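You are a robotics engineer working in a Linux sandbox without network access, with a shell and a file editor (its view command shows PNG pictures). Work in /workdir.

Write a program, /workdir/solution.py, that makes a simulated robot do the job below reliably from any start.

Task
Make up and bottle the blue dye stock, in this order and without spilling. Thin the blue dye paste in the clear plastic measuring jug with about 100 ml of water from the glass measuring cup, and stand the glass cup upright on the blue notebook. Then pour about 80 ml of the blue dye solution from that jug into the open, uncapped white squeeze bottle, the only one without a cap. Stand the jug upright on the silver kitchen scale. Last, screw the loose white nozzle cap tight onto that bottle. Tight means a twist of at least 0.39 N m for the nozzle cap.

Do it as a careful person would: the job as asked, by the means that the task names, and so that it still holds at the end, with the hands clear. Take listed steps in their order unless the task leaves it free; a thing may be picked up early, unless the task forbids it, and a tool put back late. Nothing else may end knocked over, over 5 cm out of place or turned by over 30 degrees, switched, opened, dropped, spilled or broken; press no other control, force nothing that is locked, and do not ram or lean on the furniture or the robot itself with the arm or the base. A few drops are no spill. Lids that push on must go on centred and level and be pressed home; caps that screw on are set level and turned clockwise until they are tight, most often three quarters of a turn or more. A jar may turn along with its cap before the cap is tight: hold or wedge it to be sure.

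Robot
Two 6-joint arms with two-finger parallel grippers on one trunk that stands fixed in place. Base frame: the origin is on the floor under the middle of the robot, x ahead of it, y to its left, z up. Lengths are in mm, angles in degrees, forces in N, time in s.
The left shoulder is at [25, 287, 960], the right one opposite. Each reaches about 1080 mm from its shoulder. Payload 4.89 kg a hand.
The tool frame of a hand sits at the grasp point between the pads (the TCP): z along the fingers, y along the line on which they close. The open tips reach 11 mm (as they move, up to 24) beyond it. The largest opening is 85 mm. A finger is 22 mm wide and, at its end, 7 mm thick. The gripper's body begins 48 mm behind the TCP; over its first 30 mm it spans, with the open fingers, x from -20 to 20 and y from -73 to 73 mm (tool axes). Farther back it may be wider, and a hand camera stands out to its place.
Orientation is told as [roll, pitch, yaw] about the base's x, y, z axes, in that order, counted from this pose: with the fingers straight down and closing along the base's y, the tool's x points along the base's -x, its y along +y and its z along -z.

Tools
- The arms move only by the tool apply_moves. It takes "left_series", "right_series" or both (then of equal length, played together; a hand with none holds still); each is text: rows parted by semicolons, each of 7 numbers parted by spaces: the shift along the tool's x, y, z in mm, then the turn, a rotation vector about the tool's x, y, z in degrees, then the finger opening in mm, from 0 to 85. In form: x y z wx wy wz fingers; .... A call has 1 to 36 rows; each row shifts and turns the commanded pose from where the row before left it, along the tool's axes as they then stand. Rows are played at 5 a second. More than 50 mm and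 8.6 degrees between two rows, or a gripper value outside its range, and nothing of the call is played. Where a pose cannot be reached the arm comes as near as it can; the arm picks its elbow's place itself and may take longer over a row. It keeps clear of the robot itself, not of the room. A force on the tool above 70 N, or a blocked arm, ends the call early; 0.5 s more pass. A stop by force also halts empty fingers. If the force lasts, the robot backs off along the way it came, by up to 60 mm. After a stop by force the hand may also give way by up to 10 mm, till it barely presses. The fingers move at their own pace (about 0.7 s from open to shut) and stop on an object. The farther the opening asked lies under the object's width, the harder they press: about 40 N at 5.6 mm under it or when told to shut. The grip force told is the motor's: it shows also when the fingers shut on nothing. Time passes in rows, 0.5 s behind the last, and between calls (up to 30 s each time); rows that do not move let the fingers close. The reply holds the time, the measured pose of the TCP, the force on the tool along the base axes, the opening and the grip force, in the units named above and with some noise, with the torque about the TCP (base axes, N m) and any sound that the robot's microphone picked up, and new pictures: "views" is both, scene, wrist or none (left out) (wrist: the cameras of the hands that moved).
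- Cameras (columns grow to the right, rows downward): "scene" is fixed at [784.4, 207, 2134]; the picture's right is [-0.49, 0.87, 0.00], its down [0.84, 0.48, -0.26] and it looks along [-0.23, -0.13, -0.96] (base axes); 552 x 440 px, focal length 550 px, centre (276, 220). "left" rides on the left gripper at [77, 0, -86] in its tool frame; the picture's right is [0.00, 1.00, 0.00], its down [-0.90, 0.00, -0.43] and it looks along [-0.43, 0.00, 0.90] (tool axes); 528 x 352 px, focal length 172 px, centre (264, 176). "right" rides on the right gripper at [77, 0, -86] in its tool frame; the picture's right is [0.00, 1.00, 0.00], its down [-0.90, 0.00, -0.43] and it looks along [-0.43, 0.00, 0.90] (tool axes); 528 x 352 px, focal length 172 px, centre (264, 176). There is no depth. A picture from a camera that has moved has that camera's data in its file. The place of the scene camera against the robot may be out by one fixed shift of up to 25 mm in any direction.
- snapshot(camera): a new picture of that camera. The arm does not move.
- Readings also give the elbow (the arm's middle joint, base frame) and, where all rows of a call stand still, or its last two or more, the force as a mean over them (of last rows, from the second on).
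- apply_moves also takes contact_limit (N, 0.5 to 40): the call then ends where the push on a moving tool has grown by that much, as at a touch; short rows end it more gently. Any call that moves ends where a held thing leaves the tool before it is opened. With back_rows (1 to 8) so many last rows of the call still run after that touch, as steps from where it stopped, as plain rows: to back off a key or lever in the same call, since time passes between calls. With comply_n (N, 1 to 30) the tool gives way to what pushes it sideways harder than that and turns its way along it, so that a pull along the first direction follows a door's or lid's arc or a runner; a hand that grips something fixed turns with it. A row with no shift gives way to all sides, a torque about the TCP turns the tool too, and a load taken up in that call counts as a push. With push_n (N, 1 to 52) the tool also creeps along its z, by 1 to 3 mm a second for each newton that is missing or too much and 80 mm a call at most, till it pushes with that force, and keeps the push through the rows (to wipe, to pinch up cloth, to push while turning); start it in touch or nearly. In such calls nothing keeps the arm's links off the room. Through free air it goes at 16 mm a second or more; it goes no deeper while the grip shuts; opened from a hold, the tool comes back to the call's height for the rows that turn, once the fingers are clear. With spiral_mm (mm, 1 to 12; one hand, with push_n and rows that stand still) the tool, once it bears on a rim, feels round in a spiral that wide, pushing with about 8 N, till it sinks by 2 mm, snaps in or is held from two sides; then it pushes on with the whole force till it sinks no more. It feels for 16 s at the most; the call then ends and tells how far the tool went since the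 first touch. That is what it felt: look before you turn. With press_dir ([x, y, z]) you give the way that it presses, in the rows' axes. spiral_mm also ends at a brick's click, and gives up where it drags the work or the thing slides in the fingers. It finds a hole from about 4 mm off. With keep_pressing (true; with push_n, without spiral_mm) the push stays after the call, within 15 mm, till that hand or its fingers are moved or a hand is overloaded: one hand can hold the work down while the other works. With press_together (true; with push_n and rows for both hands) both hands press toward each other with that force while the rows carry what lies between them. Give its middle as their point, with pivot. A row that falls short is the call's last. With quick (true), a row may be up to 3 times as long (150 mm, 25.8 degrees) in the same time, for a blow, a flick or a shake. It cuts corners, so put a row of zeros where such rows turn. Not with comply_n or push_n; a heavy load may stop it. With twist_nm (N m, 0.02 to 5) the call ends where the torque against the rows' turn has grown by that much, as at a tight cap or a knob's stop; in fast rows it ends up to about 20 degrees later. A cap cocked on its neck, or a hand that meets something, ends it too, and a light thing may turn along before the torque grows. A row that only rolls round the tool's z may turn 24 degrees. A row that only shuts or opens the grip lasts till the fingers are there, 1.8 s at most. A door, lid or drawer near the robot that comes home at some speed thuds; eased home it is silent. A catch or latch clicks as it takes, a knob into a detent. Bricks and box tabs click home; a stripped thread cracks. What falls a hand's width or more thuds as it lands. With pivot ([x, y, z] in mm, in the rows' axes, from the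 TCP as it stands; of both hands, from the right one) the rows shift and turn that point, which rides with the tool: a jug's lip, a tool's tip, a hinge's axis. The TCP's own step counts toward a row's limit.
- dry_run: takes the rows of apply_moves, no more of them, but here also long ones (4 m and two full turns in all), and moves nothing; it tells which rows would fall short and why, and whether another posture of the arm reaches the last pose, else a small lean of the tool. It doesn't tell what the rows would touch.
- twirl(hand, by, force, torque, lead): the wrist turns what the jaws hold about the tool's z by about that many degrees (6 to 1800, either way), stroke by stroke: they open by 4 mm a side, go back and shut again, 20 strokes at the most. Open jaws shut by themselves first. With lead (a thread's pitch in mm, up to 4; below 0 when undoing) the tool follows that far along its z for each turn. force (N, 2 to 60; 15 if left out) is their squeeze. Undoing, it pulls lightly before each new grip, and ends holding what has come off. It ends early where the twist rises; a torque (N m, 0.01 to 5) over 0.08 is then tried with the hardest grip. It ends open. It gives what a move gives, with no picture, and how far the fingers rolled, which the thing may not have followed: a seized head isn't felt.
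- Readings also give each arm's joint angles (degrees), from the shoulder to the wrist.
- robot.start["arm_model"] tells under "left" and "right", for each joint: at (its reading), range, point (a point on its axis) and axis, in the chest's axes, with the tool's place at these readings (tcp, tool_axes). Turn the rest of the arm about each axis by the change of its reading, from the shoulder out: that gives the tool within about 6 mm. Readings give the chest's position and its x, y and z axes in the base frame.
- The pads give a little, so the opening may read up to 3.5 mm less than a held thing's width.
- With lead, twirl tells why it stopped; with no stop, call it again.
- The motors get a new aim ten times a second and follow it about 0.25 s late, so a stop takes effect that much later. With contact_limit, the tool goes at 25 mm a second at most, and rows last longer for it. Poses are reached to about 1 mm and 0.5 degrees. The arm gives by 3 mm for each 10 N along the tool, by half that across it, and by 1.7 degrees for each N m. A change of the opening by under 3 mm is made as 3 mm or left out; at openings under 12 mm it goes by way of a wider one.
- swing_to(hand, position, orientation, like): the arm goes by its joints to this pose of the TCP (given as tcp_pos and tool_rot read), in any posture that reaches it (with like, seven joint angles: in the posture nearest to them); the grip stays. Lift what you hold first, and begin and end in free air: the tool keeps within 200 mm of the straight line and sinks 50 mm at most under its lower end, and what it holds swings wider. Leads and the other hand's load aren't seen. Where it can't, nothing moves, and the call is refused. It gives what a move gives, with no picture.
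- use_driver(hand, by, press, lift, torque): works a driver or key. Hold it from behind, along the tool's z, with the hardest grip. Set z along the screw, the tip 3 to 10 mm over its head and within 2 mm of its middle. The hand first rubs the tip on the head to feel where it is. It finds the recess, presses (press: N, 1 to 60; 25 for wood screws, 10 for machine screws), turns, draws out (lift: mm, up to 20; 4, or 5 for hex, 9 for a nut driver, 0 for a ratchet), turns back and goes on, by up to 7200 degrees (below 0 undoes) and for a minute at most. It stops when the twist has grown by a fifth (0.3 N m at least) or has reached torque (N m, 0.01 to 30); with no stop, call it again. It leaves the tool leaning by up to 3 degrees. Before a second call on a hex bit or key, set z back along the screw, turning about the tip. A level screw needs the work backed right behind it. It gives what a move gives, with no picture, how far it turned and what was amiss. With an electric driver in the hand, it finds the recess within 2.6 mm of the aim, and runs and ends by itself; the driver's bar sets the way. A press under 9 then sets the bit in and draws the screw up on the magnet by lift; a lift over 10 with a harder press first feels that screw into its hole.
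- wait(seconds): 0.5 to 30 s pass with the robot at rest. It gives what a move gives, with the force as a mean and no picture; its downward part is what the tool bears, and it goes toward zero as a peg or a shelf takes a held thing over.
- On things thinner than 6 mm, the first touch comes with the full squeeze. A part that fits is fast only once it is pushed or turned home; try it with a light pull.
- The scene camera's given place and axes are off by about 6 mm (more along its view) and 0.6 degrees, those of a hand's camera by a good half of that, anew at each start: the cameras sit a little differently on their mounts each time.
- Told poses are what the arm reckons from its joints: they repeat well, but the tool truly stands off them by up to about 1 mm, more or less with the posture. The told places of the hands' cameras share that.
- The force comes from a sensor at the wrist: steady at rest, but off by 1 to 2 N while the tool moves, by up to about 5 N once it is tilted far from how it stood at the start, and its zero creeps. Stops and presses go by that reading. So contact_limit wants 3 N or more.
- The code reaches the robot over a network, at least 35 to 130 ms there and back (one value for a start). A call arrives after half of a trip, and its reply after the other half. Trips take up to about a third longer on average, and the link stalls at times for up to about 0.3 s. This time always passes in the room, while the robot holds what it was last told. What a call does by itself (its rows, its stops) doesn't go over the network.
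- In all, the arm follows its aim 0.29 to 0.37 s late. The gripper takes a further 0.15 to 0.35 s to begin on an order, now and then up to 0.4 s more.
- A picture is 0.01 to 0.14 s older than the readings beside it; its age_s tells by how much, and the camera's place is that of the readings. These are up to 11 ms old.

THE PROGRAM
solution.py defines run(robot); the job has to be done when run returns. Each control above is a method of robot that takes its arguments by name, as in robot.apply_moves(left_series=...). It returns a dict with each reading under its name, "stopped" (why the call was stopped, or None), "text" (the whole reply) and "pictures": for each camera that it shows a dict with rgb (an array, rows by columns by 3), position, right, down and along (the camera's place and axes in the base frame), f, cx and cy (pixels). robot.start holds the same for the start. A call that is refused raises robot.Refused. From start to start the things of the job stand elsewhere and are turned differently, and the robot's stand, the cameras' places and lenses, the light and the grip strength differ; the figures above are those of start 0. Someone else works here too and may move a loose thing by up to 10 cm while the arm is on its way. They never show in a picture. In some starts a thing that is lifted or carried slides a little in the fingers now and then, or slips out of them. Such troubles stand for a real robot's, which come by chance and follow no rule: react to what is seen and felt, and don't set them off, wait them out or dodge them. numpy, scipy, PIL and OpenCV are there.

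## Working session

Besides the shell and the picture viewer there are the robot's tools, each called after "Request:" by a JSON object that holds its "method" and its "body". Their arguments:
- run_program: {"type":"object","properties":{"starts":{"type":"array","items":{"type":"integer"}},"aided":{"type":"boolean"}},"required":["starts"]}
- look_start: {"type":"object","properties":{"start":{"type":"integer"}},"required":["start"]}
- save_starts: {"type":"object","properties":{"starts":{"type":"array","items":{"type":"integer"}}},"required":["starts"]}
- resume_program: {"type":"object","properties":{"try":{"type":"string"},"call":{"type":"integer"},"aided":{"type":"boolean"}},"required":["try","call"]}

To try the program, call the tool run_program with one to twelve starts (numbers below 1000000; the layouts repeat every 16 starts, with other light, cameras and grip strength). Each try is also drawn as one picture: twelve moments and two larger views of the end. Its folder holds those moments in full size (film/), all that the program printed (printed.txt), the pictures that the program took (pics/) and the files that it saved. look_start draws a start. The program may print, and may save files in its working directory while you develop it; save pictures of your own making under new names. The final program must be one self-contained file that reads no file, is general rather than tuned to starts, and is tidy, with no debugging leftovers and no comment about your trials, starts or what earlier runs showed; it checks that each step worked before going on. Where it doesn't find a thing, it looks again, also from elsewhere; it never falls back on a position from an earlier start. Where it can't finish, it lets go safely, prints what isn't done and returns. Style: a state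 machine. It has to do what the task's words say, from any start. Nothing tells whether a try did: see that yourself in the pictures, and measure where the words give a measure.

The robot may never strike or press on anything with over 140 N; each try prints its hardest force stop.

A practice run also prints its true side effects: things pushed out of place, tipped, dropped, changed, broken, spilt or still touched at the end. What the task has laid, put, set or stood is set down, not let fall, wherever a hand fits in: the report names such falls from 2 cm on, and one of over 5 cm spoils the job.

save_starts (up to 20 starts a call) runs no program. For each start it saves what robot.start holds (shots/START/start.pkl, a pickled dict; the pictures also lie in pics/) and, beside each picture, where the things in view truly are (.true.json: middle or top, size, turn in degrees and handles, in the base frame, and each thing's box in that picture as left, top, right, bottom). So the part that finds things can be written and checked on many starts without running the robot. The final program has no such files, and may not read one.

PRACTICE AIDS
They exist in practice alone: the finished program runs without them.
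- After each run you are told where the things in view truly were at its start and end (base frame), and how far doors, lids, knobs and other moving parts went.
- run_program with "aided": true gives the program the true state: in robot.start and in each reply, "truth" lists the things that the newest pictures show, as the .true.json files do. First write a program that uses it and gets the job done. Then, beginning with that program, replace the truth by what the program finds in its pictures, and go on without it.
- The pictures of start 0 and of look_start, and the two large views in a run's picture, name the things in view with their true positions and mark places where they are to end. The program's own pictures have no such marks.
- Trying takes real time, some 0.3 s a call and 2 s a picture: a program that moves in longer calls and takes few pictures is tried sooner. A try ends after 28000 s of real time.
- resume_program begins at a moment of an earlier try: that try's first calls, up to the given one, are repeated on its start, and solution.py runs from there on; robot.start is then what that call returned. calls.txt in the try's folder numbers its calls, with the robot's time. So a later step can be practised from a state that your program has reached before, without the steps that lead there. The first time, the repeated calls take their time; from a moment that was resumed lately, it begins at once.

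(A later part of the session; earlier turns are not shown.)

```bash
cd /workdir; ls; ls dev; wc -l src/*.py; cat dev/lg.py
```

```text
build.sh
dev
pics
runs
shots
solution.py
src
src_v2
start0
a.png
a_core_v1.txt
b.png
ba.py
base.py
c_task_v1.txt
cache.py
cal.pkl
calib.py
capm.py
cases.pkl
crop.py
d.py
data.py
dryprog.py
ed.py
ev.py
exp1.py
exp2.py
fake.py
fing.py
fing2.py
fk.sh
fm.npy
held.py
hm.py
kin.py
learn.py
lg.py
logger.py
lt.py
lv.py
m0.png
m1.png
m2.png
m3.png
mean.py
mont.py
mounts.pkl
mounts_old.pkl
mv.py
p1.py
p2.py
p3.py
p4.py
p5.py
rg.py
rg_par.py
sc.py
scan.py
show.py
sv.py
tab.py
u.py
vs.sh
  512 src/a_core.py
  324 src/b_vision.py
  676 src/c_task.py
 1512 total
import sys,re,glob,os
LEAST=dict(cup=.35,jug=.4,bottle=.3,cap=.3,notebook=.5,scale=.4)
for r in sys.argv[1:]:
  for d in sorted(glob.glob('/workdir/runs/'+r)):
    print('#####',d.split('/')[-1]); row=[]
    for l in open(d+'/log.txt'):
        l=l.rstrip()
        m=re.match(r'  pour (\w+) tilt (\S+) seen (\S+) poured (\S+)',l)
        if m: row.append(f"{m[2]}:{m[3].split('.')[0]}"+('' if m[3]==m[4] else f"({m[4].split('.')[0]})")); continue
        if row: print('    ',' '.join(row)); row=[]
        m=re.match(r'  see (\d+) (\S+) (\w+) (NONE)? ?([-\d. ]+) err ?(.*)',l)
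        if m and not os.environ.get('V'):
            sc=[float(x) for x in m[5].split()]; er=[float(x) for x in re.findall(r'-?[\d.]+',m[6])]
            far='survey' in m[2] or m[3] in('notebook','scale')
            if not m[4] and sc[0]>LEAST[m[3]]+0.08 and ('stale' in l or not er or (max(map(abs,er[:2]))<(6 if far else 4 if 'confirm' in m[2] else 2.2) and (m[3]=='notebook' or abs(er[2])<5))): continue
        if l.startswith(('==','  grip','  take')) or 'set_down/move' in l: continue
        if l.startswith('  twirl'): print(' ',l.split('[')[0].strip(),end=''); continue
        l=re.sub(r' F \[.*','',l); l=re.sub(r'stopped in row \d+ |the force on the tool changed by as much as was asked|; the commanded pose now \w*|/move/follow/play| +(?= )','',l)
        print(l[:170])
```

```bash
cd /workdir; export OMP_NUM_THREADS=1 OPENBLAS_NUM_THREADS=1; python3 dev/lg.py '022*' | cut -c1-260 | head -150
```

```text
##### 022_start65
 see 12 pour/confirm jug 0.72 0.20 err [-0. -2.4 -6. ]
 base 27.3
 gauge 14 cup 0.58 [ 1.6 0. -2.4 -0.2 1. -1.4]
 HELD call 35 cup err [-1.8 0.6 1.9 1. ] tilt 22.0 z 1020.1 w 79.2
     30.0:0 38.0:0 44.0:20 49.2:42(42) 53.7:62(64) 58.0:80(83) 60.6:90(92) 61.7:94(95)
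 gauge 31 cup 0.52 [-1.9 -0.3 2.5 -0.2 -0.9 0.9]
 HELD call 70 cup err [ 1.1 0.7 -1.4 -1.5] tilt 62.5 z 1038.9 w 79.2
     62.4:96(98)
 HELD call 78 cup err [ 1.7 0.7 -0.9 0.9] tilt 0.1 z 1001.9 w 79.2
 gauge 36 cup 0.58 [ 0.9 -1.1 -1.2 0.1 0.3 -1.6]
 see 44 pour/confirm bottle 0.33 0.22 err [-0.9 -0.1 0. ]
 base 0.0
     56.0:0 59.1:0 61.2:20(21) 63.5:44(43) 66.1:57(61) 67.8:70(72) 68.6:73(75) 69.1:81(80)
 see 65 stand/scout/confirm scale 0.41 0.15 err [-0.1 -1.7 -0.9]
 gauge 66 jug 0.55 [-0. 0.3 -0.4 -0.1 1.2 -0. ]
 gauge 71 cap 0.33 [0. 0. 0. 0. 0. 0.]
 gauge 75 cap 0.38 [0. 0. 0. 0. 0. 0.]
 gauge 76 cap 0.40 [0. 0. 0. 0. 0. 0.]
 gauge 77 cap 0.44 [0. 0. 0. 0. 0. 0.]
 call 201 seat_cap (left hand):  [] [] [ 706.2 78.6 1080.2] [704.8 77. 969.1]
 gauge 78 cap 0.41 [0. 0. 0. 0. 0. 0.]
  twirl 140.0 2  twirl 140.0 2  twirl 140.0 2 call 220 tighten_cap/twist_cap the twist at the wrist rose to the torque asked for [] [] [ 706.5 78.1 1075.7] [705. 77.1 969. ]
  twirl 17.0 2PRINT done
end cpu 57.5 calls 227 pics 78
##### 022_start66
 gauge 9 cup 0.58 [-0.2 0.5 1.2 0.2 -0.4 -0.3]
 base 27.3
     30.0:0
 gauge 17 cup 0.60 [ 1.1 -0.3 -1.3 0.1 1.5 -0. ]
 HELD call 44 cup err [ 3.1 -1.3 -0.4 -4.4] tilt 37.4 z 1018.6 w 79.3
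     37.2:-1(0)
 gauge 19 cup 0.54 [ 0.1 -0.4 0.8 0.7 2. 0. ]
 HELD call 48 cup err [ 7.6 -3.1 -2.1 -10.1] tilt 42.1 z 1021.5 w 78.8
     42.3:0
 gauge 21 cup 0.50 [ 0.8 -0.2 2. 0.9 4. -0.2]
 HELD call 52 cup err [ 10.1 -4.7 -4.3 -12.2] tilt 44.2 z 1022.9 w 78.8
     44.5:0
 gauge 23 cup 0.48 [-0.6 1.3 1.4 -1.1 1.3 0.5]
 HELD call 56 cup err [ 11.6 -3.4 -6.4 -13.8] tilt 48.8 z 1026.4 w 78.8
     48.7:-6(0)
 gauge 25 cup 0.40 [ 0.8 0.1 1.3 -0.4 1. 0.2]
     52.9:-4(0)
 gauge 27 cup 0.41 [-0.6 -0.7 0.1 -0.4 0.5 -0.1]
 HELD call 64 cup err [ 13.5 -3.7 -7.7 -17.2] tilt 57.2 z 1033.9 w 78.8
     57.2:-1(22) 57.2:-1(3)
 gauge 30 cup 0.36 [-0. -0. 0.7 0.2 -0.3 -0.9]
     61.9:8(84) 61.9:8(85) 61.9:9(86)
 gauge 34 cup 0.30 [ 0. -0. -0. -0. 0. -0.]
     64.1:25(97) 64.1:22(99) 64.1:23(100)
 MOVED call 87 stand/regauge jug [ 565. -111. 956. 0.] -> [ 577. -101. 956. 0.] -149.0
 gauge 38 cup 0.41 [ 1.1 0.5 -0.9 0.5 -1.4 -1.3]
 HELD call 92 cup err [13.9 -3.2 -7.1 18.8] tilt 0.2 z 1002.1 w 78.8
 gauge 41 cup 0.46 [-0.7 0.3 -1. 0.3 0.8 0. ]
 gauge 42 cup 0.51 [ 6.2 0.1 -4.1 0.1 10.7 0.4]
 see 43 stand/inspect cup 0.55 0.42 err [-0.4 0.6 21.5]
 gauge 46 jug 0.59 [ 0.1 0.2 0.4 -0.3 1.4 -0. ]
 base 0.0
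     56.0:0 58.8:0(0) 60.9:0(1) 63.2:0(23) 63.2:0(23) 63.2:0(23) 65.8:0(45) 65.8:0(45) 65.8:0(45) 68.7:0(66) 68.7:0(66) 68.7:0(66) 70.2:10(76) 70.2:10(79) 70.2:10(94)
PRINT 95 ml went into the bottle instead of 80 ml
 HELD call 173 jug err [ 0.9 0.8 1.4 -2. ] tilt 48.0 z 1081.3 w 22.9
 HELD call 178 jug err [0.4 0.8 1.7 1.9] tilt 0.1 z 1067.3 w 22.9
 gauge 82 cap 0.56 [-0. 0. 0. 0. 0. -0.]
 see 84 seat_cap/hold_bottle/confirm bottle 0.38 0.27 err [3.1 0.2 0. ]
 MOVED call 217 seat_cap/inspect/spot/view bottle [740. 165. 981. 0.] -> [742. 163. 981. 0.] -89.0
 gauge 86 cap 0.60 [-0. 0. 0. 0. 0. -0.]
 gauge 87 cap 0.58 [-0. 0. 0. 0. 0. -0.]
 gauge 88 cap 0.57 [-0. 0. 0. 0. 0. -0.]
 call 226 seat_cap (left hand):  [] [] [ 743.1 163.5 1083.9] [741.2 162.4 970.2]
 gauge 89 cap 0.57 [-0. 0. 0. 0. 0. -0.]
 call 228 seat_cap/play (left hand): it sank and bears again, or is held from two sides; the commanded pose is now th [] [] [ 741. 162.2 1078.7] [741.2 162.3 970.3]
  twirl 140.0 2  twirl 140.0 2  twirl 140.0 2 call 248 tighten_cap/twist_cap the twist at the wrist rose to the torque asked for [] [] [ 743.1 163.6 1076.4] [741.2 162.4 970.3]
  twirl 17.0 2PRINT done
end cpu 67.7 calls 255 pics 89
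##### 022_start68
 see 8 fetch/take/confirm cup 0.43 0.27 err [ 0.4 1.3 -0.1]
 gauge 9 cup 0.62 [-0.7 -1.2 0.7 -1.2 -1.1 -0.4]
 HELD call 25 cup err [ 2.3 0.2 -2.1 -1.3] tilt 1.3 z 967.0 w 78.3
 HELD call 31 cup err [ 7.4 -3.2 -11.1 -5.6] tilt 18.6 z 1042.2 w 78.0
 base 26.1
 gauge 14 cup 0.47 [ 0.2 -0. -3.7 0.9 2.6 -0.7]
 HELD call 35 cup err [ 5.7 -3.8 -7.2 -3.1] tilt 22.1 z 1020.4 w 78.0
     30.0:-1(0)
 gauge 17 cup 0.50 [-1. 0.3 -0.4 -0.9 -1.2 0.8]
     38.0:-3(0)
 gauge 19 cup 0.52 [ 1.1 -0.1 -2.5 -0.5 1.3 -0.7]
 HELD call 46 cup err [ 5.9 -3.2 -4. -4.2] tilt 43.2 z 1022.2 w 78.0
     43.1:-4(0) 48.4:4(5) 53.0:27(28)
 gauge 25 cup 0.57 [ 1.5 0.8 -0.9 -0.4 1.3 -0.1]
 HELD call 58 cup err [ 3.6 -2.3 -2.4 -2.5] tilt 56.5 z 1033.4 w 78.0
     56.6:60(58) 61.2:78 64.6:96(95)
 gauge 31 cup 0.46 [ 0.4 0.6 0.5 -0.4 -1.1 -0.7]
     65.5:98(98)
 MOVED call 75 stand/regauge jug [ 615. -111. 956. 0.] -> [ 618. -107. 956. 0.] -148.0
 gauge 33 cup 0.54 [-1.8 -0.6 0.7 -1.6 -0. -0.6]
 HELD call 76 cup err [ 4.9 -0.6 -4.6 -3.2] tilt 22.2 z 1011.7 w 78.0
 HELD call 79 cup err [ 8.7 -0.1 -12.5 5.8] tilt 0.2 z 1003.5 w 78.3
 HELD call 82 cup err [ 7.1 -0.2 -17.3 1.7] tilt 0.3 z 943.3 w 78.3
 gauge 36 cup 0.53 [ 6.2 1.3 -15.9 0.2 2.2 -0.4]
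 HELD call 84 cup err [-0.9 -0.3 -1.3 0.8] tilt 0.2 z 925.3 w 78.3
 see 38 stand/inspect cup 0.45 0.44 err [-4.5 4.6 3.5]
 gauge 41 jug 0.71 [-0.2 0.1 -0.5 0.1 1.3 0.1]
 base 0.0
     56.0:0 59.0:0 61.1:9(9) 63.5:20(26) 66.0:46(47) 69.0:62(65) 70.6:72(74) 71.4:79(79)
 gauge 71 cap 0.60 [ 0. 0. 0. -0. 0. 0.]
 gauge 75 cap 0.61 [ 0. 0. 0. -0. 0. 0.]
 gauge 76 cap 0.60 [ 0. 0. 0. -0. 0. 0.]
 gauge 77 cap 0.59 [ 0. 0. 0. -0. 0. 0.]
 call 198 seat_cap (left hand):  [] [] [ 749.1 113.9 1085.6] [749.8 114.6 969.2]
 gauge 78 cap 0.62 [ 0. 0. 0. -0. 0. 0.]
 call 200 seat_cap/play (left hand): it sank and bears again, or is held from two sides; the commanded pose is now th [] [] [ 749.9 113.6 1080.2] [749.6 114.6 969.1]
  twirl 140.0 2  twirl 140.0 2  twirl 140.0 2 call 217 tighten_cap/twist_cap the twist at the wrist rose to the torque asked for [] [] [ 750.4 114.2 1075.7] [749.8 114.6 969.2]
  twirl 21.0 2PRINT done
end cpu 68.7 calls 224 pics 78
##### 022_start69
 gauge 9 cup 0.62 [-0.6 0.3 -1. 1.3 -0.4 -0.3]
 HELD call 30 cup err [ 0.9 1. -0.7 -2. ] tilt 19.0 z 1042.3 w 78.4
 base 22.5
 gauge 14 cup 0.57 [ 0.6 -0.4 -1.1 -0. 0.8 0. ]
     30.0:2(0) 38.0:1(0)
 gauge 19 cup 0.65 [ 1.3 0.1 -0.5 1. 2.5 -0.4]
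 HELD call 45 cup err [-2.4 -0. 1.7 1.6] tilt 42.4 z 1021.2 w 78.4
     42.3:6 47.7:24(26) 52.4:50(49) 56.7:66(69)
 gauge 27 cup 0.53 [-0.4 0.4 -0.8 0.3 -0.6 -0.1]
     61.1:82(86) 63.3:87(91) 64.7:92(94) 65.7:94(96) 66.5:99(99)
 HELD call 86 cup err [-0.7 2.1 -4.6 2.7] tilt 0.3 z 1003.6 w 78.0
 gauge 40 cup 0.56 [ 2.4 -1. -9.1 -0.4 3.5 -0.6]
 HELD call 91 cup err [-4.6 1.5 5.3 2.7] tilt 0.3 z 924.7 w 78.0
 gauge 45 jug 0.70 [-1.1 0.4 -1.7 0.3 0.4 -0.1]
 base 0.0
     56.0:0 58.9:0(0) 61.1:15(15) 63.4:30(33) 65.9:50(52) 68.5:67(69) 69.6:75(76) 70.2:79(79)
 see 69 stand/scout/confirm scale 0.48 0.17 err [ 2.7 0.4 -0.7]
 HELD call 163 jug err [-1.2 -0.5 -1.3 1.8] tilt 0.2 z 947.3 w 22.6
 gauge 70 jug 0.60 [-1.5 0.5 0. -0.1 3.2 0. ]
 HELD call 165 jug err [ 0.8 -1. 3. 0.8] tilt 0.2 z 931.0 w 22.6
 gauge 75 cap 0.57 [-0. -0. 0. -0. 0. 0.]
 HELD call 199 cap err [-0. -0.8 5.9 -0.7] tilt 7.7 z 1079.2 w 37.1
 gauge 79 cap 0.64 [ 0.6 0. 4.7 -0.1 1.1 -0.2]
 HELD call 203 cap err [-0.5 1. 0.6 0.6] tilt 0.4 z 1081.4 w 37.1
 gauge 80 cap 0.67 [ 0. 0. 0. -0. 0. 0.]
 gauge 81 cap 0.66 [ 0. 0. 0. -0. 0. 0.]
 call 208 seat_cap (left hand):  [] [] [ 727.8 132.8 1075.5] [726.3 129.6 970.2]
 gauge 82 cap 0.66 [ 0. 0. 0. -0. 0. 0.]
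  twirl 140.0 2  twirl 140.0 2  twirl 140.0 2 call 228 tighten_cap/twist_cap the twist at the wrist rose to the torque asked for [] [] [ 727.5 131.1 1076.1] [726.4 129.5 970.2]
  twirl 17.0 2PRINT done
end cpu 70.1 calls 235 pics 82
##### 022_start71
 gauge 9 cup 0.53 [-1.4 -0.2 0.7 0.2 -1.2 -0.4]
 HELD call 26 cup err [ 2.2 -0.2 -1.4 -1.2] tilt 1.2 z 967.2 w 78.4
 see 11 pour/confirm jug 0.42 0.37 err [-2.7 0.2 2.3]
```

```bash
cd /workdir; export OMP_NUM_THREADS=1 OPENBLAS_NUM_THREADS=1; python3 dev/lg.py '022*' | cut -c1-260 | tail -n +148 | grep -v "^ gauge" | head -170
```

```text
 HELD call 26 cup err [ 2.2 -0.2 -1.4 -1.2] tilt 1.2 z 967.2 w 78.4
 see 11 pour/confirm jug 0.42 0.37 err [-2.7 0.2 2.3]
 base 27.3
 HELD call 38 cup err [-0.5 1.3 1.3 -0.8] tilt 21.8 z 1020.1 w 78.4
     29.4:0
     37.4:-3(0) 43.5:18(17) 48.7:47(44) 53.3:-27(67) 53.3:65(66) 57.6:86(87) 59.6:92(94) 60.5:96(97) 61.1:101(101)
 HELD call 80 cup err [ 1.1 2.1 -0.4 -2.9] tilt 21.9 z 1013.3 w 78.4
 HELD call 85 cup err [ 4.8 3.2 -11.2 8.7] tilt 0.3 z 1002.2 w 78.0
 HELD call 90 cup err [-1.7 2.8 1.4 5.7] tilt 0.3 z 924.5 w 78.0
 see 39 stand/inspect cup 0.54 0.51 err [-0.3 2.5 23.7]
 base 0.0
 HELD call 117 jug err [-1. 0.4 1.8 -1.7] tilt 47.7 z 1049.4 w 22.6
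 HELD call 120 jug err [-1.9 0.4 -1.3 1.7] tilt 56.3 z 1064.5 w 22.6
     56.0:0
 HELD call 124 jug err [-1. -0.4 2.2 1.2] tilt 58.8 z 1070.0 w 22.6
     58.8:9(8) 60.9:25(27) 63.2:44(46) 65.7:64(66) 67.0:72(74) 67.6:76(77)
 see 64 stand/scout/confirm scale 0.43 0.16 err [-2.2 3. 2.4]
 see 68 fetch/inspect cap 0.63 0.19 err [2.4 1.6 0. ]
 call 203 seat_cap (left hand):  [] [] [ 720.6 24.1 1086.3] [720.3 24.9 970.3]
  twirl 140.0 2  twirl 140.0 2  twirl 140.0 2 call 225 tighten_cap/twist_cap the twist at the wrist rose to the torque asked for [] [] [ 722.2 26.3 1075.8] [720.5 24.8 970.6]
  twirl 18.0 2PRINT done
end cpu 62.9 calls 232 pics 77
##### 022_start72
 see 11 pour/confirm jug 0.51 0.30 err [-2.7 -2. 44.6]
 see 12 pour/confirm jug 0.45 0.25 err [1.3 0.3 3.4]
 base 42.0
     30.0:1(0)
     38.0:2(0)
     43.2:27(25) 48.5:-42(48) 48.5:45(46) 53.1:64(66) 57.4:81(84)
 HELD call 63 cup err [-1.6 1.1 1.6 0.7] tilt 59.3 z 1036.4 w 80.4
     59.2:93(93) 60.2:99(98)
 HELD call 73 cup err [ 1.6 1.4 -0.6 -1.3] tilt 24.3 z 1018.0 w 80.4
 HELD call 77 cup err [ 3.5 1.3 -3.9 3.7] tilt 0.3 z 1002.9 w 80.1
 HELD call 82 cup err [ 1.6 1.2 -1.8 2.8] tilt 0.2 z 924.8 w 80.1
 see 37 stand/inspect cup 0.47 0.46 err [-3.1 7.1 -0.7]
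 HELD call 107 jug err [-2.3 0. -1.1 0.6] tilt 45.4 z 1064.3 w 22.8
 base 0.0
 HELD call 111 jug err [-0.6 -0.1 2. 0.4] tilt 47.6 z 1048.6 w 22.8
     56.0:0 59.1:7(7) 61.2:17(17) 63.5:39(39) 66.1:62(61) 67.8:67(72) 68.6:76(77) 69.1:0(80) 69.1:0(80) 69.1:0(80)
 HELD call 151 jug err [ 2. -0.9 -4.5 3. ] tilt 48.0 z 1081.0 w 22.8
 HELD call 152 jug err [-0.5 -0.3 1.6 0.5] tilt 50.5 z 1076.5 w 22.8
 HELD call 155 jug err [-0.6 -0.2 -3.7 4.7] tilt 0.3 z 1006.6 w 22.8
 see 66 stand/scout/confirm scale 0.42 0.17 err [-2.3 0.1 0. ]
 HELD call 160 jug err [-1.9 -0.6 1.5 2.8] tilt 0.2 z 929.4 w 22.8
 HELD call 194 cap err [ 1.1 2.5 2.7 -0.3] tilt 9.3 z 1081.2 w 37.2
 call 203 seat_cap (left hand):  [] [] [ 749. 24.7 1083.8] [754.7 24.9 969.8]
 call 205 seat_cap/play (left hand): it sank and bears again, or is held from two sides; the commanded pose is now th [] [] [ 752.4 24.2 1078.5] [754.3 24.5 969.9]
  twirl 140.0 2  twirl 140.0 2  twirl 140.0 2 call 223 tighten_cap/twist_cap the twist at the wrist rose to the torque asked for [] [] [ 754.5 24.8 1075.6] [754.4 24.4 969.9]
  twirl 17.0 2PRINT done
end cpu 60.7 calls 230 pics 79
##### 022_start73
 base 24.9
 HELD call 36 cup err [-2.2 0.2 2.7 0.2] tilt 21.8 z 1019.3 w 78.3
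     30.0:-6(0)
     37.4:-3(0) 43.4:15(15) 48.7:48(45)
 HELD call 55 cup err [-4. -0.2 1.3 1.9] tilt 53.1 z 1030.4 w 78.3
     53.3:62(63) 57.6:77(81)
     60.4:89(91) 61.8:91(94) 62.7:97(98)
 HELD call 77 cup err [-1.5 -0.2 1.6 0.3] tilt 22.7 z 1012.6 w 78.3
 HELD call 81 cup err [-0.8 2.1 0.3 0.8] tilt 0.2 z 1001.7 w 78.3
 HELD call 86 cup err [-2.5 -0.5 0.9 0.9] tilt 0.1 z 925.1 w 78.3
 see 38 stand/inspect cup 0.54 0.47 err [-0.4 2.3 -0.3]
 base 0.0
     56.0:0 59.0:41(4) 59.0:0 61.2:16(17) 63.5:38(38)
     66.1:58(59)
 HELD call 140 jug err [-0. 0.5 2.6 0.2] tilt 67.8 z 1088.7 w 22.9
     68.0:70(72) 68.8:76(78)
 see 64 stand/scout/confirm scale 0.47 0.23 err [-2.3 -1.6 0.8]
 call 202 seat_cap (left hand):  [] [] [ 741.9 96.3 1079.8] [741.6 95.3 970.5]
  twirl 140.0 2  twirl 140.0 2  twirl 140.0 2 call 223 tighten_cap/twist_cap the twist at the wrist rose to the torque asked for [] [] [ 741.9 95.9 1075.2] [741.6 95.3 970.4]
  twirl 23.0 2PRINT done
end cpu 57.0 calls 230 pics 77
##### 022_start74
 see 7 fetch/inspect cup 0.76 0.59 err [ 0.1 -2.3 0.1]
 HELD call 25 cup err [-2.1 0.5 2.1 -1.3] tilt 1.3 z 964.2 w 78.4
 see 12 pour/confirm jug 0.69 0.15 err [ 0.3 -0.5 -7.8]
 HELD call 32 cup err [-0.2 0.1 -0. -0.3] tilt 19.3 z 1043.3 w 78.4
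 base 42.0
 HELD call 35 cup err [-1.8 0.4 3. 0.2] tilt 21.8 z 1020.0 w 78.4
     30.0:-1(0)
     37.6:-1(0)
 HELD call 46 cup err [ 2.7 -1.5 0.1 -3.7] tilt 43.7 z 1023.3 w 78.4
     43.6:-1(0) 48.8:6(7)
 HELD call 54 cup err [ 0.1 -1. 1.3 -0.9] tilt 50.9 z 1028.7 w 78.4
     51.0:32(31) 55.3:52(52)
     59.8:77(76)
     63.5:89(91)
     64.9:93(95)
     65.7:97(98)
 HELD call 82 cup err [-0.2 -0.6 0.7 2.9] tilt 0.1 z 1003.3 w 78.4
 HELD call 85 cup err [ 0.3 -2.5 -0.4 4.8] tilt 0.2 z 942.5 w 78.1
 see 40 stand/inspect cup 0.54 0.51 err [ 0.4 1.8 74.2]
 base 0.0
     56.0:0
 HELD call 123 jug err [-0.8 -0.3 -2.9 2.9] tilt 59.1 z 1071.1 w 22.7
     59.0:20(20)
 HELD call 127 jug err [ 0.5 -0. 0.8 0.8] tilt 61.2 z 1074.7 w 22.7
     61.1:29(30) 63.4:44(47) 66.0:67(68) 67.1:73(75) 67.6:79(78)
 see 65 stand/scout/confirm scale 0.45 0.18 err [-1.4 0.4 -1.1]
 call 198 seat_cap (left hand):  [] [] [ 718.6 85.4 1086. ] [719.3 83.9 969.9]
 call 200 seat_cap/play (left hand): it sank and bears again, or is held from two sides; the commanded pose is now th [] [] [ 721.1 85.8 1080.1] [719.2 83.6 969.9]
  twirl 140.0 2  twirl 140.0 2  twirl 140.0 2 call 220 tighten_cap/twist_cap the twist at the wrist rose to the torque asked for [] [] [ 719.4 84.2 1075.9] [719.3 84. 970. ]
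  twirl 17.0 2PRINT done
end cpu 59.5 calls 227 pics 78
##### 022_start75
 call 23 fetch/take (left hand): the held thing left the tool; the commanded pose is now the measured one [] [] [ 739. 167.8 1022.5] [ 360.9 -401.7 1200.6]
PRINT fetch: the cup slipped out of the left hand
 MOVED call 28 fetch/inspect/spot/view cup [735. 181. 943. 0.] -> [745. 186. 943. 0.] -72.0
 see 13 pour/confirm jug 0.47 0.15 err [-1. 1.1 3.8]
 HELD call 45 cup err [ 1.1 1.2 -3.3 -0.7] tilt 18.7 z 1042.9 w 78.8
 base 37.1
 HELD call 49 cup err [-5.6 4.9 5.5 4.7] tilt 22.3 z 1019.3 w 78.8
     30.0:2(0)
 HELD call 56 cup err [-2.2 3. 4.8 1.1] tilt 37.9 z 1018.4 w 78.5
     38.0:2(0) 44.0:19 49.2:46(44) 53.7:68(68)
 HELD call 72 cup err [-4.7 3.7 4.4 4.5] tilt 55.5 z 1032.2 w 78.5
     55.2:90(77) 55.2:91(89) 56.8:106(100)
 HELD call 88 cup err [-5.4 1.1 2.8 5.8] tilt 0.2 z 1003.3 w 78.5
 HELD call 93 cup err [-5. 3.3 6.4 3.8] tilt 0.2 z 925.6 w 78.5
 see 39 fetch/take/confirm jug 0.70 0.70 err [-1.3 -1.1 31.9]
PRINT fetch: the jug is not where it was seen
 HELD call 121 jug err [-1.8 -0.8 1.7 -0.2] tilt 0.2 z 967.3 w 22.8
 HELD call 126 jug err [-2.3 -0.4 -2.3 2.9] tilt 45.1 z 1064.1 w 22.8
 base 0.0
 HELD call 130 jug err [-2.5 -1.1 -0. 0.2] tilt 47.8 z 1048.6 w 22.8
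     56.0:0 58.8:0(0) 60.9:14(15) 63.2:34(35) 65.8:52(55) 68.1:67(70) 69.1:76(76) 69.6:79(79)
 see 66 stand/scout/confirm scale 0.38 0.17 err [-3.1 -0.3 -0.1]
 HELD call 199 cap err [0.1 0.2 9.2 4.7] tilt 8.3 z 1176.0 w 37.2
 see 73 seat_cap/inspect bottle 0.65 0.37 err [0.1 2.8 0. ]
 HELD call 213 cap err [ 0.3 -0.1 -1.2 -0.4] tilt 0.4 z 1081.2 w 37.2
 call 218 seat_cap (left hand):  [] [] [ 761.1 71.2 1070.8] [760.8 67.3 970.9]
  twirl 140.0 2  twirl 140.0 2  twirl 140.0 2 call 239 tighten_cap/twist_cap the twist at the wrist rose to the torque asked for [] [] [ 761.7 67.1 1076.2] [760.8 67.3 970.9]
  twirl 19.0 2PRINT done
end cpu 66.8 calls 246 pics 79
##### 022_start76
 HELD call 26 cup err [ 2.9 -0.4 -2.8 -0.3] tilt 1.3 z 968.6 w 80.3
 base 33.4
 HELD call 39 cup err [ 0.1 -0.8 -2.1 -0.5] tilt 29.5 z 1017.4 w 80.3
     29.2:-4(0) 37.2:-3(0) 43.3:3(4) 48.6:29(29) 53.2:50(50) 57.5:71(71) 61.7:86(89) 63.5:92(94)
 HELD call 71 cup err [ 4.1 -1.6 -3.7 -2.6] tilt 64.6 z 1042.8 w 80.3
     64.4:92(96) 65.2:95(97)
 MOVED call 79 stand/regauge jug [565. -61. 956. 0.] -> [568. -59. 956. 0.] -149.0
 HELD call 83 cup err [ 3.4 -2.6 -2.2 2.9] tilt 0.1 z 1003.2 w 80.3
 see 40 stand/inspect cup 0.57 0.56 err [-1.2 3. -4. ]
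 base 0.0
     56.0:0
     59.1:0 61.2:16(16) 63.6:34(35) 66.2:52(55) 68.5:66(69) 69.6:76(77) 70.2:77(79)
 see 71 fetch/inspect cap 0.61 0.13 err [0.1 3.4 0. ]
 HELD call 180 cap err [-0.5 -3.9 -0.5 -0.1] tilt 0.1 z 967.5 w 37.4
 HELD call 183 cap err [-1. 1.1 0.2 0.8] tilt 14.2 z 1172.0 w 37.4
 call 200 seat_cap (left hand):  [] [] [ 792.4 53.2 1081.4] [801. 54.8 970.1]
  twirl 140.0 2  twirl 140.0 2  twirl 140.0 2 call 219 tighten_cap/twist_cap the twist at the wrist rose to the torque asked for [] [] [ 799.6 54.9 1076.4] [801. 54.9 970. ]
  twirl 18.0 2PRINT done
end cpu 60.6 calls 227 pics 80
##### 022_start78
 see 6 survey notebook 0.97 0.44 0.31 0.28 err [ 2. -6.8 -180. ]
 see 7 fetch/inspect cup 0.70 0.70 err [ 2.4 -0.8 1.5]
 HELD call 26 cup err [-2.3 0.6 1.5 -0.2] tilt 0.2 z 963.6 w 78.8
 see 12 pour/confirm jug 0.71 0.09 err [-0.2 -2. -5.8]
 base 32.2
     30.0:2(0) 38.0:4(3) 44.0:19(19)
     49.1:47(46) 53.6:69
 HELD call 59 cup err [-0.6 1.1 -0.5 -0.6] tilt 57.6 z 1034.5 w 78.8
     57.8:87(88) 59.4:96(96) 60.1:96(98)
 HELD call 81 cup err [-3.9 0.4 1.9 0.5] tilt 0.5 z 925.3 w 78.8
 see 36 stand/inspect cup 0.52 0.51 err [ 0.9 2.1 -18. ]
 base 0.0
     56.0:0 59.0:0 61.1:17(17) 63.4:33(36) 66.0:52(54) 68.4:72(72) 69.2:76(77) 69.7:79(80)
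 see 63 stand/scout/confirm scale 0.38 0.19 err [ 0.1 -2. -0.1]
 call 196 seat_cap (left hand):  [] [] [ 725.3 46.3 1081. ] [727.2 47.1 970.1]
```

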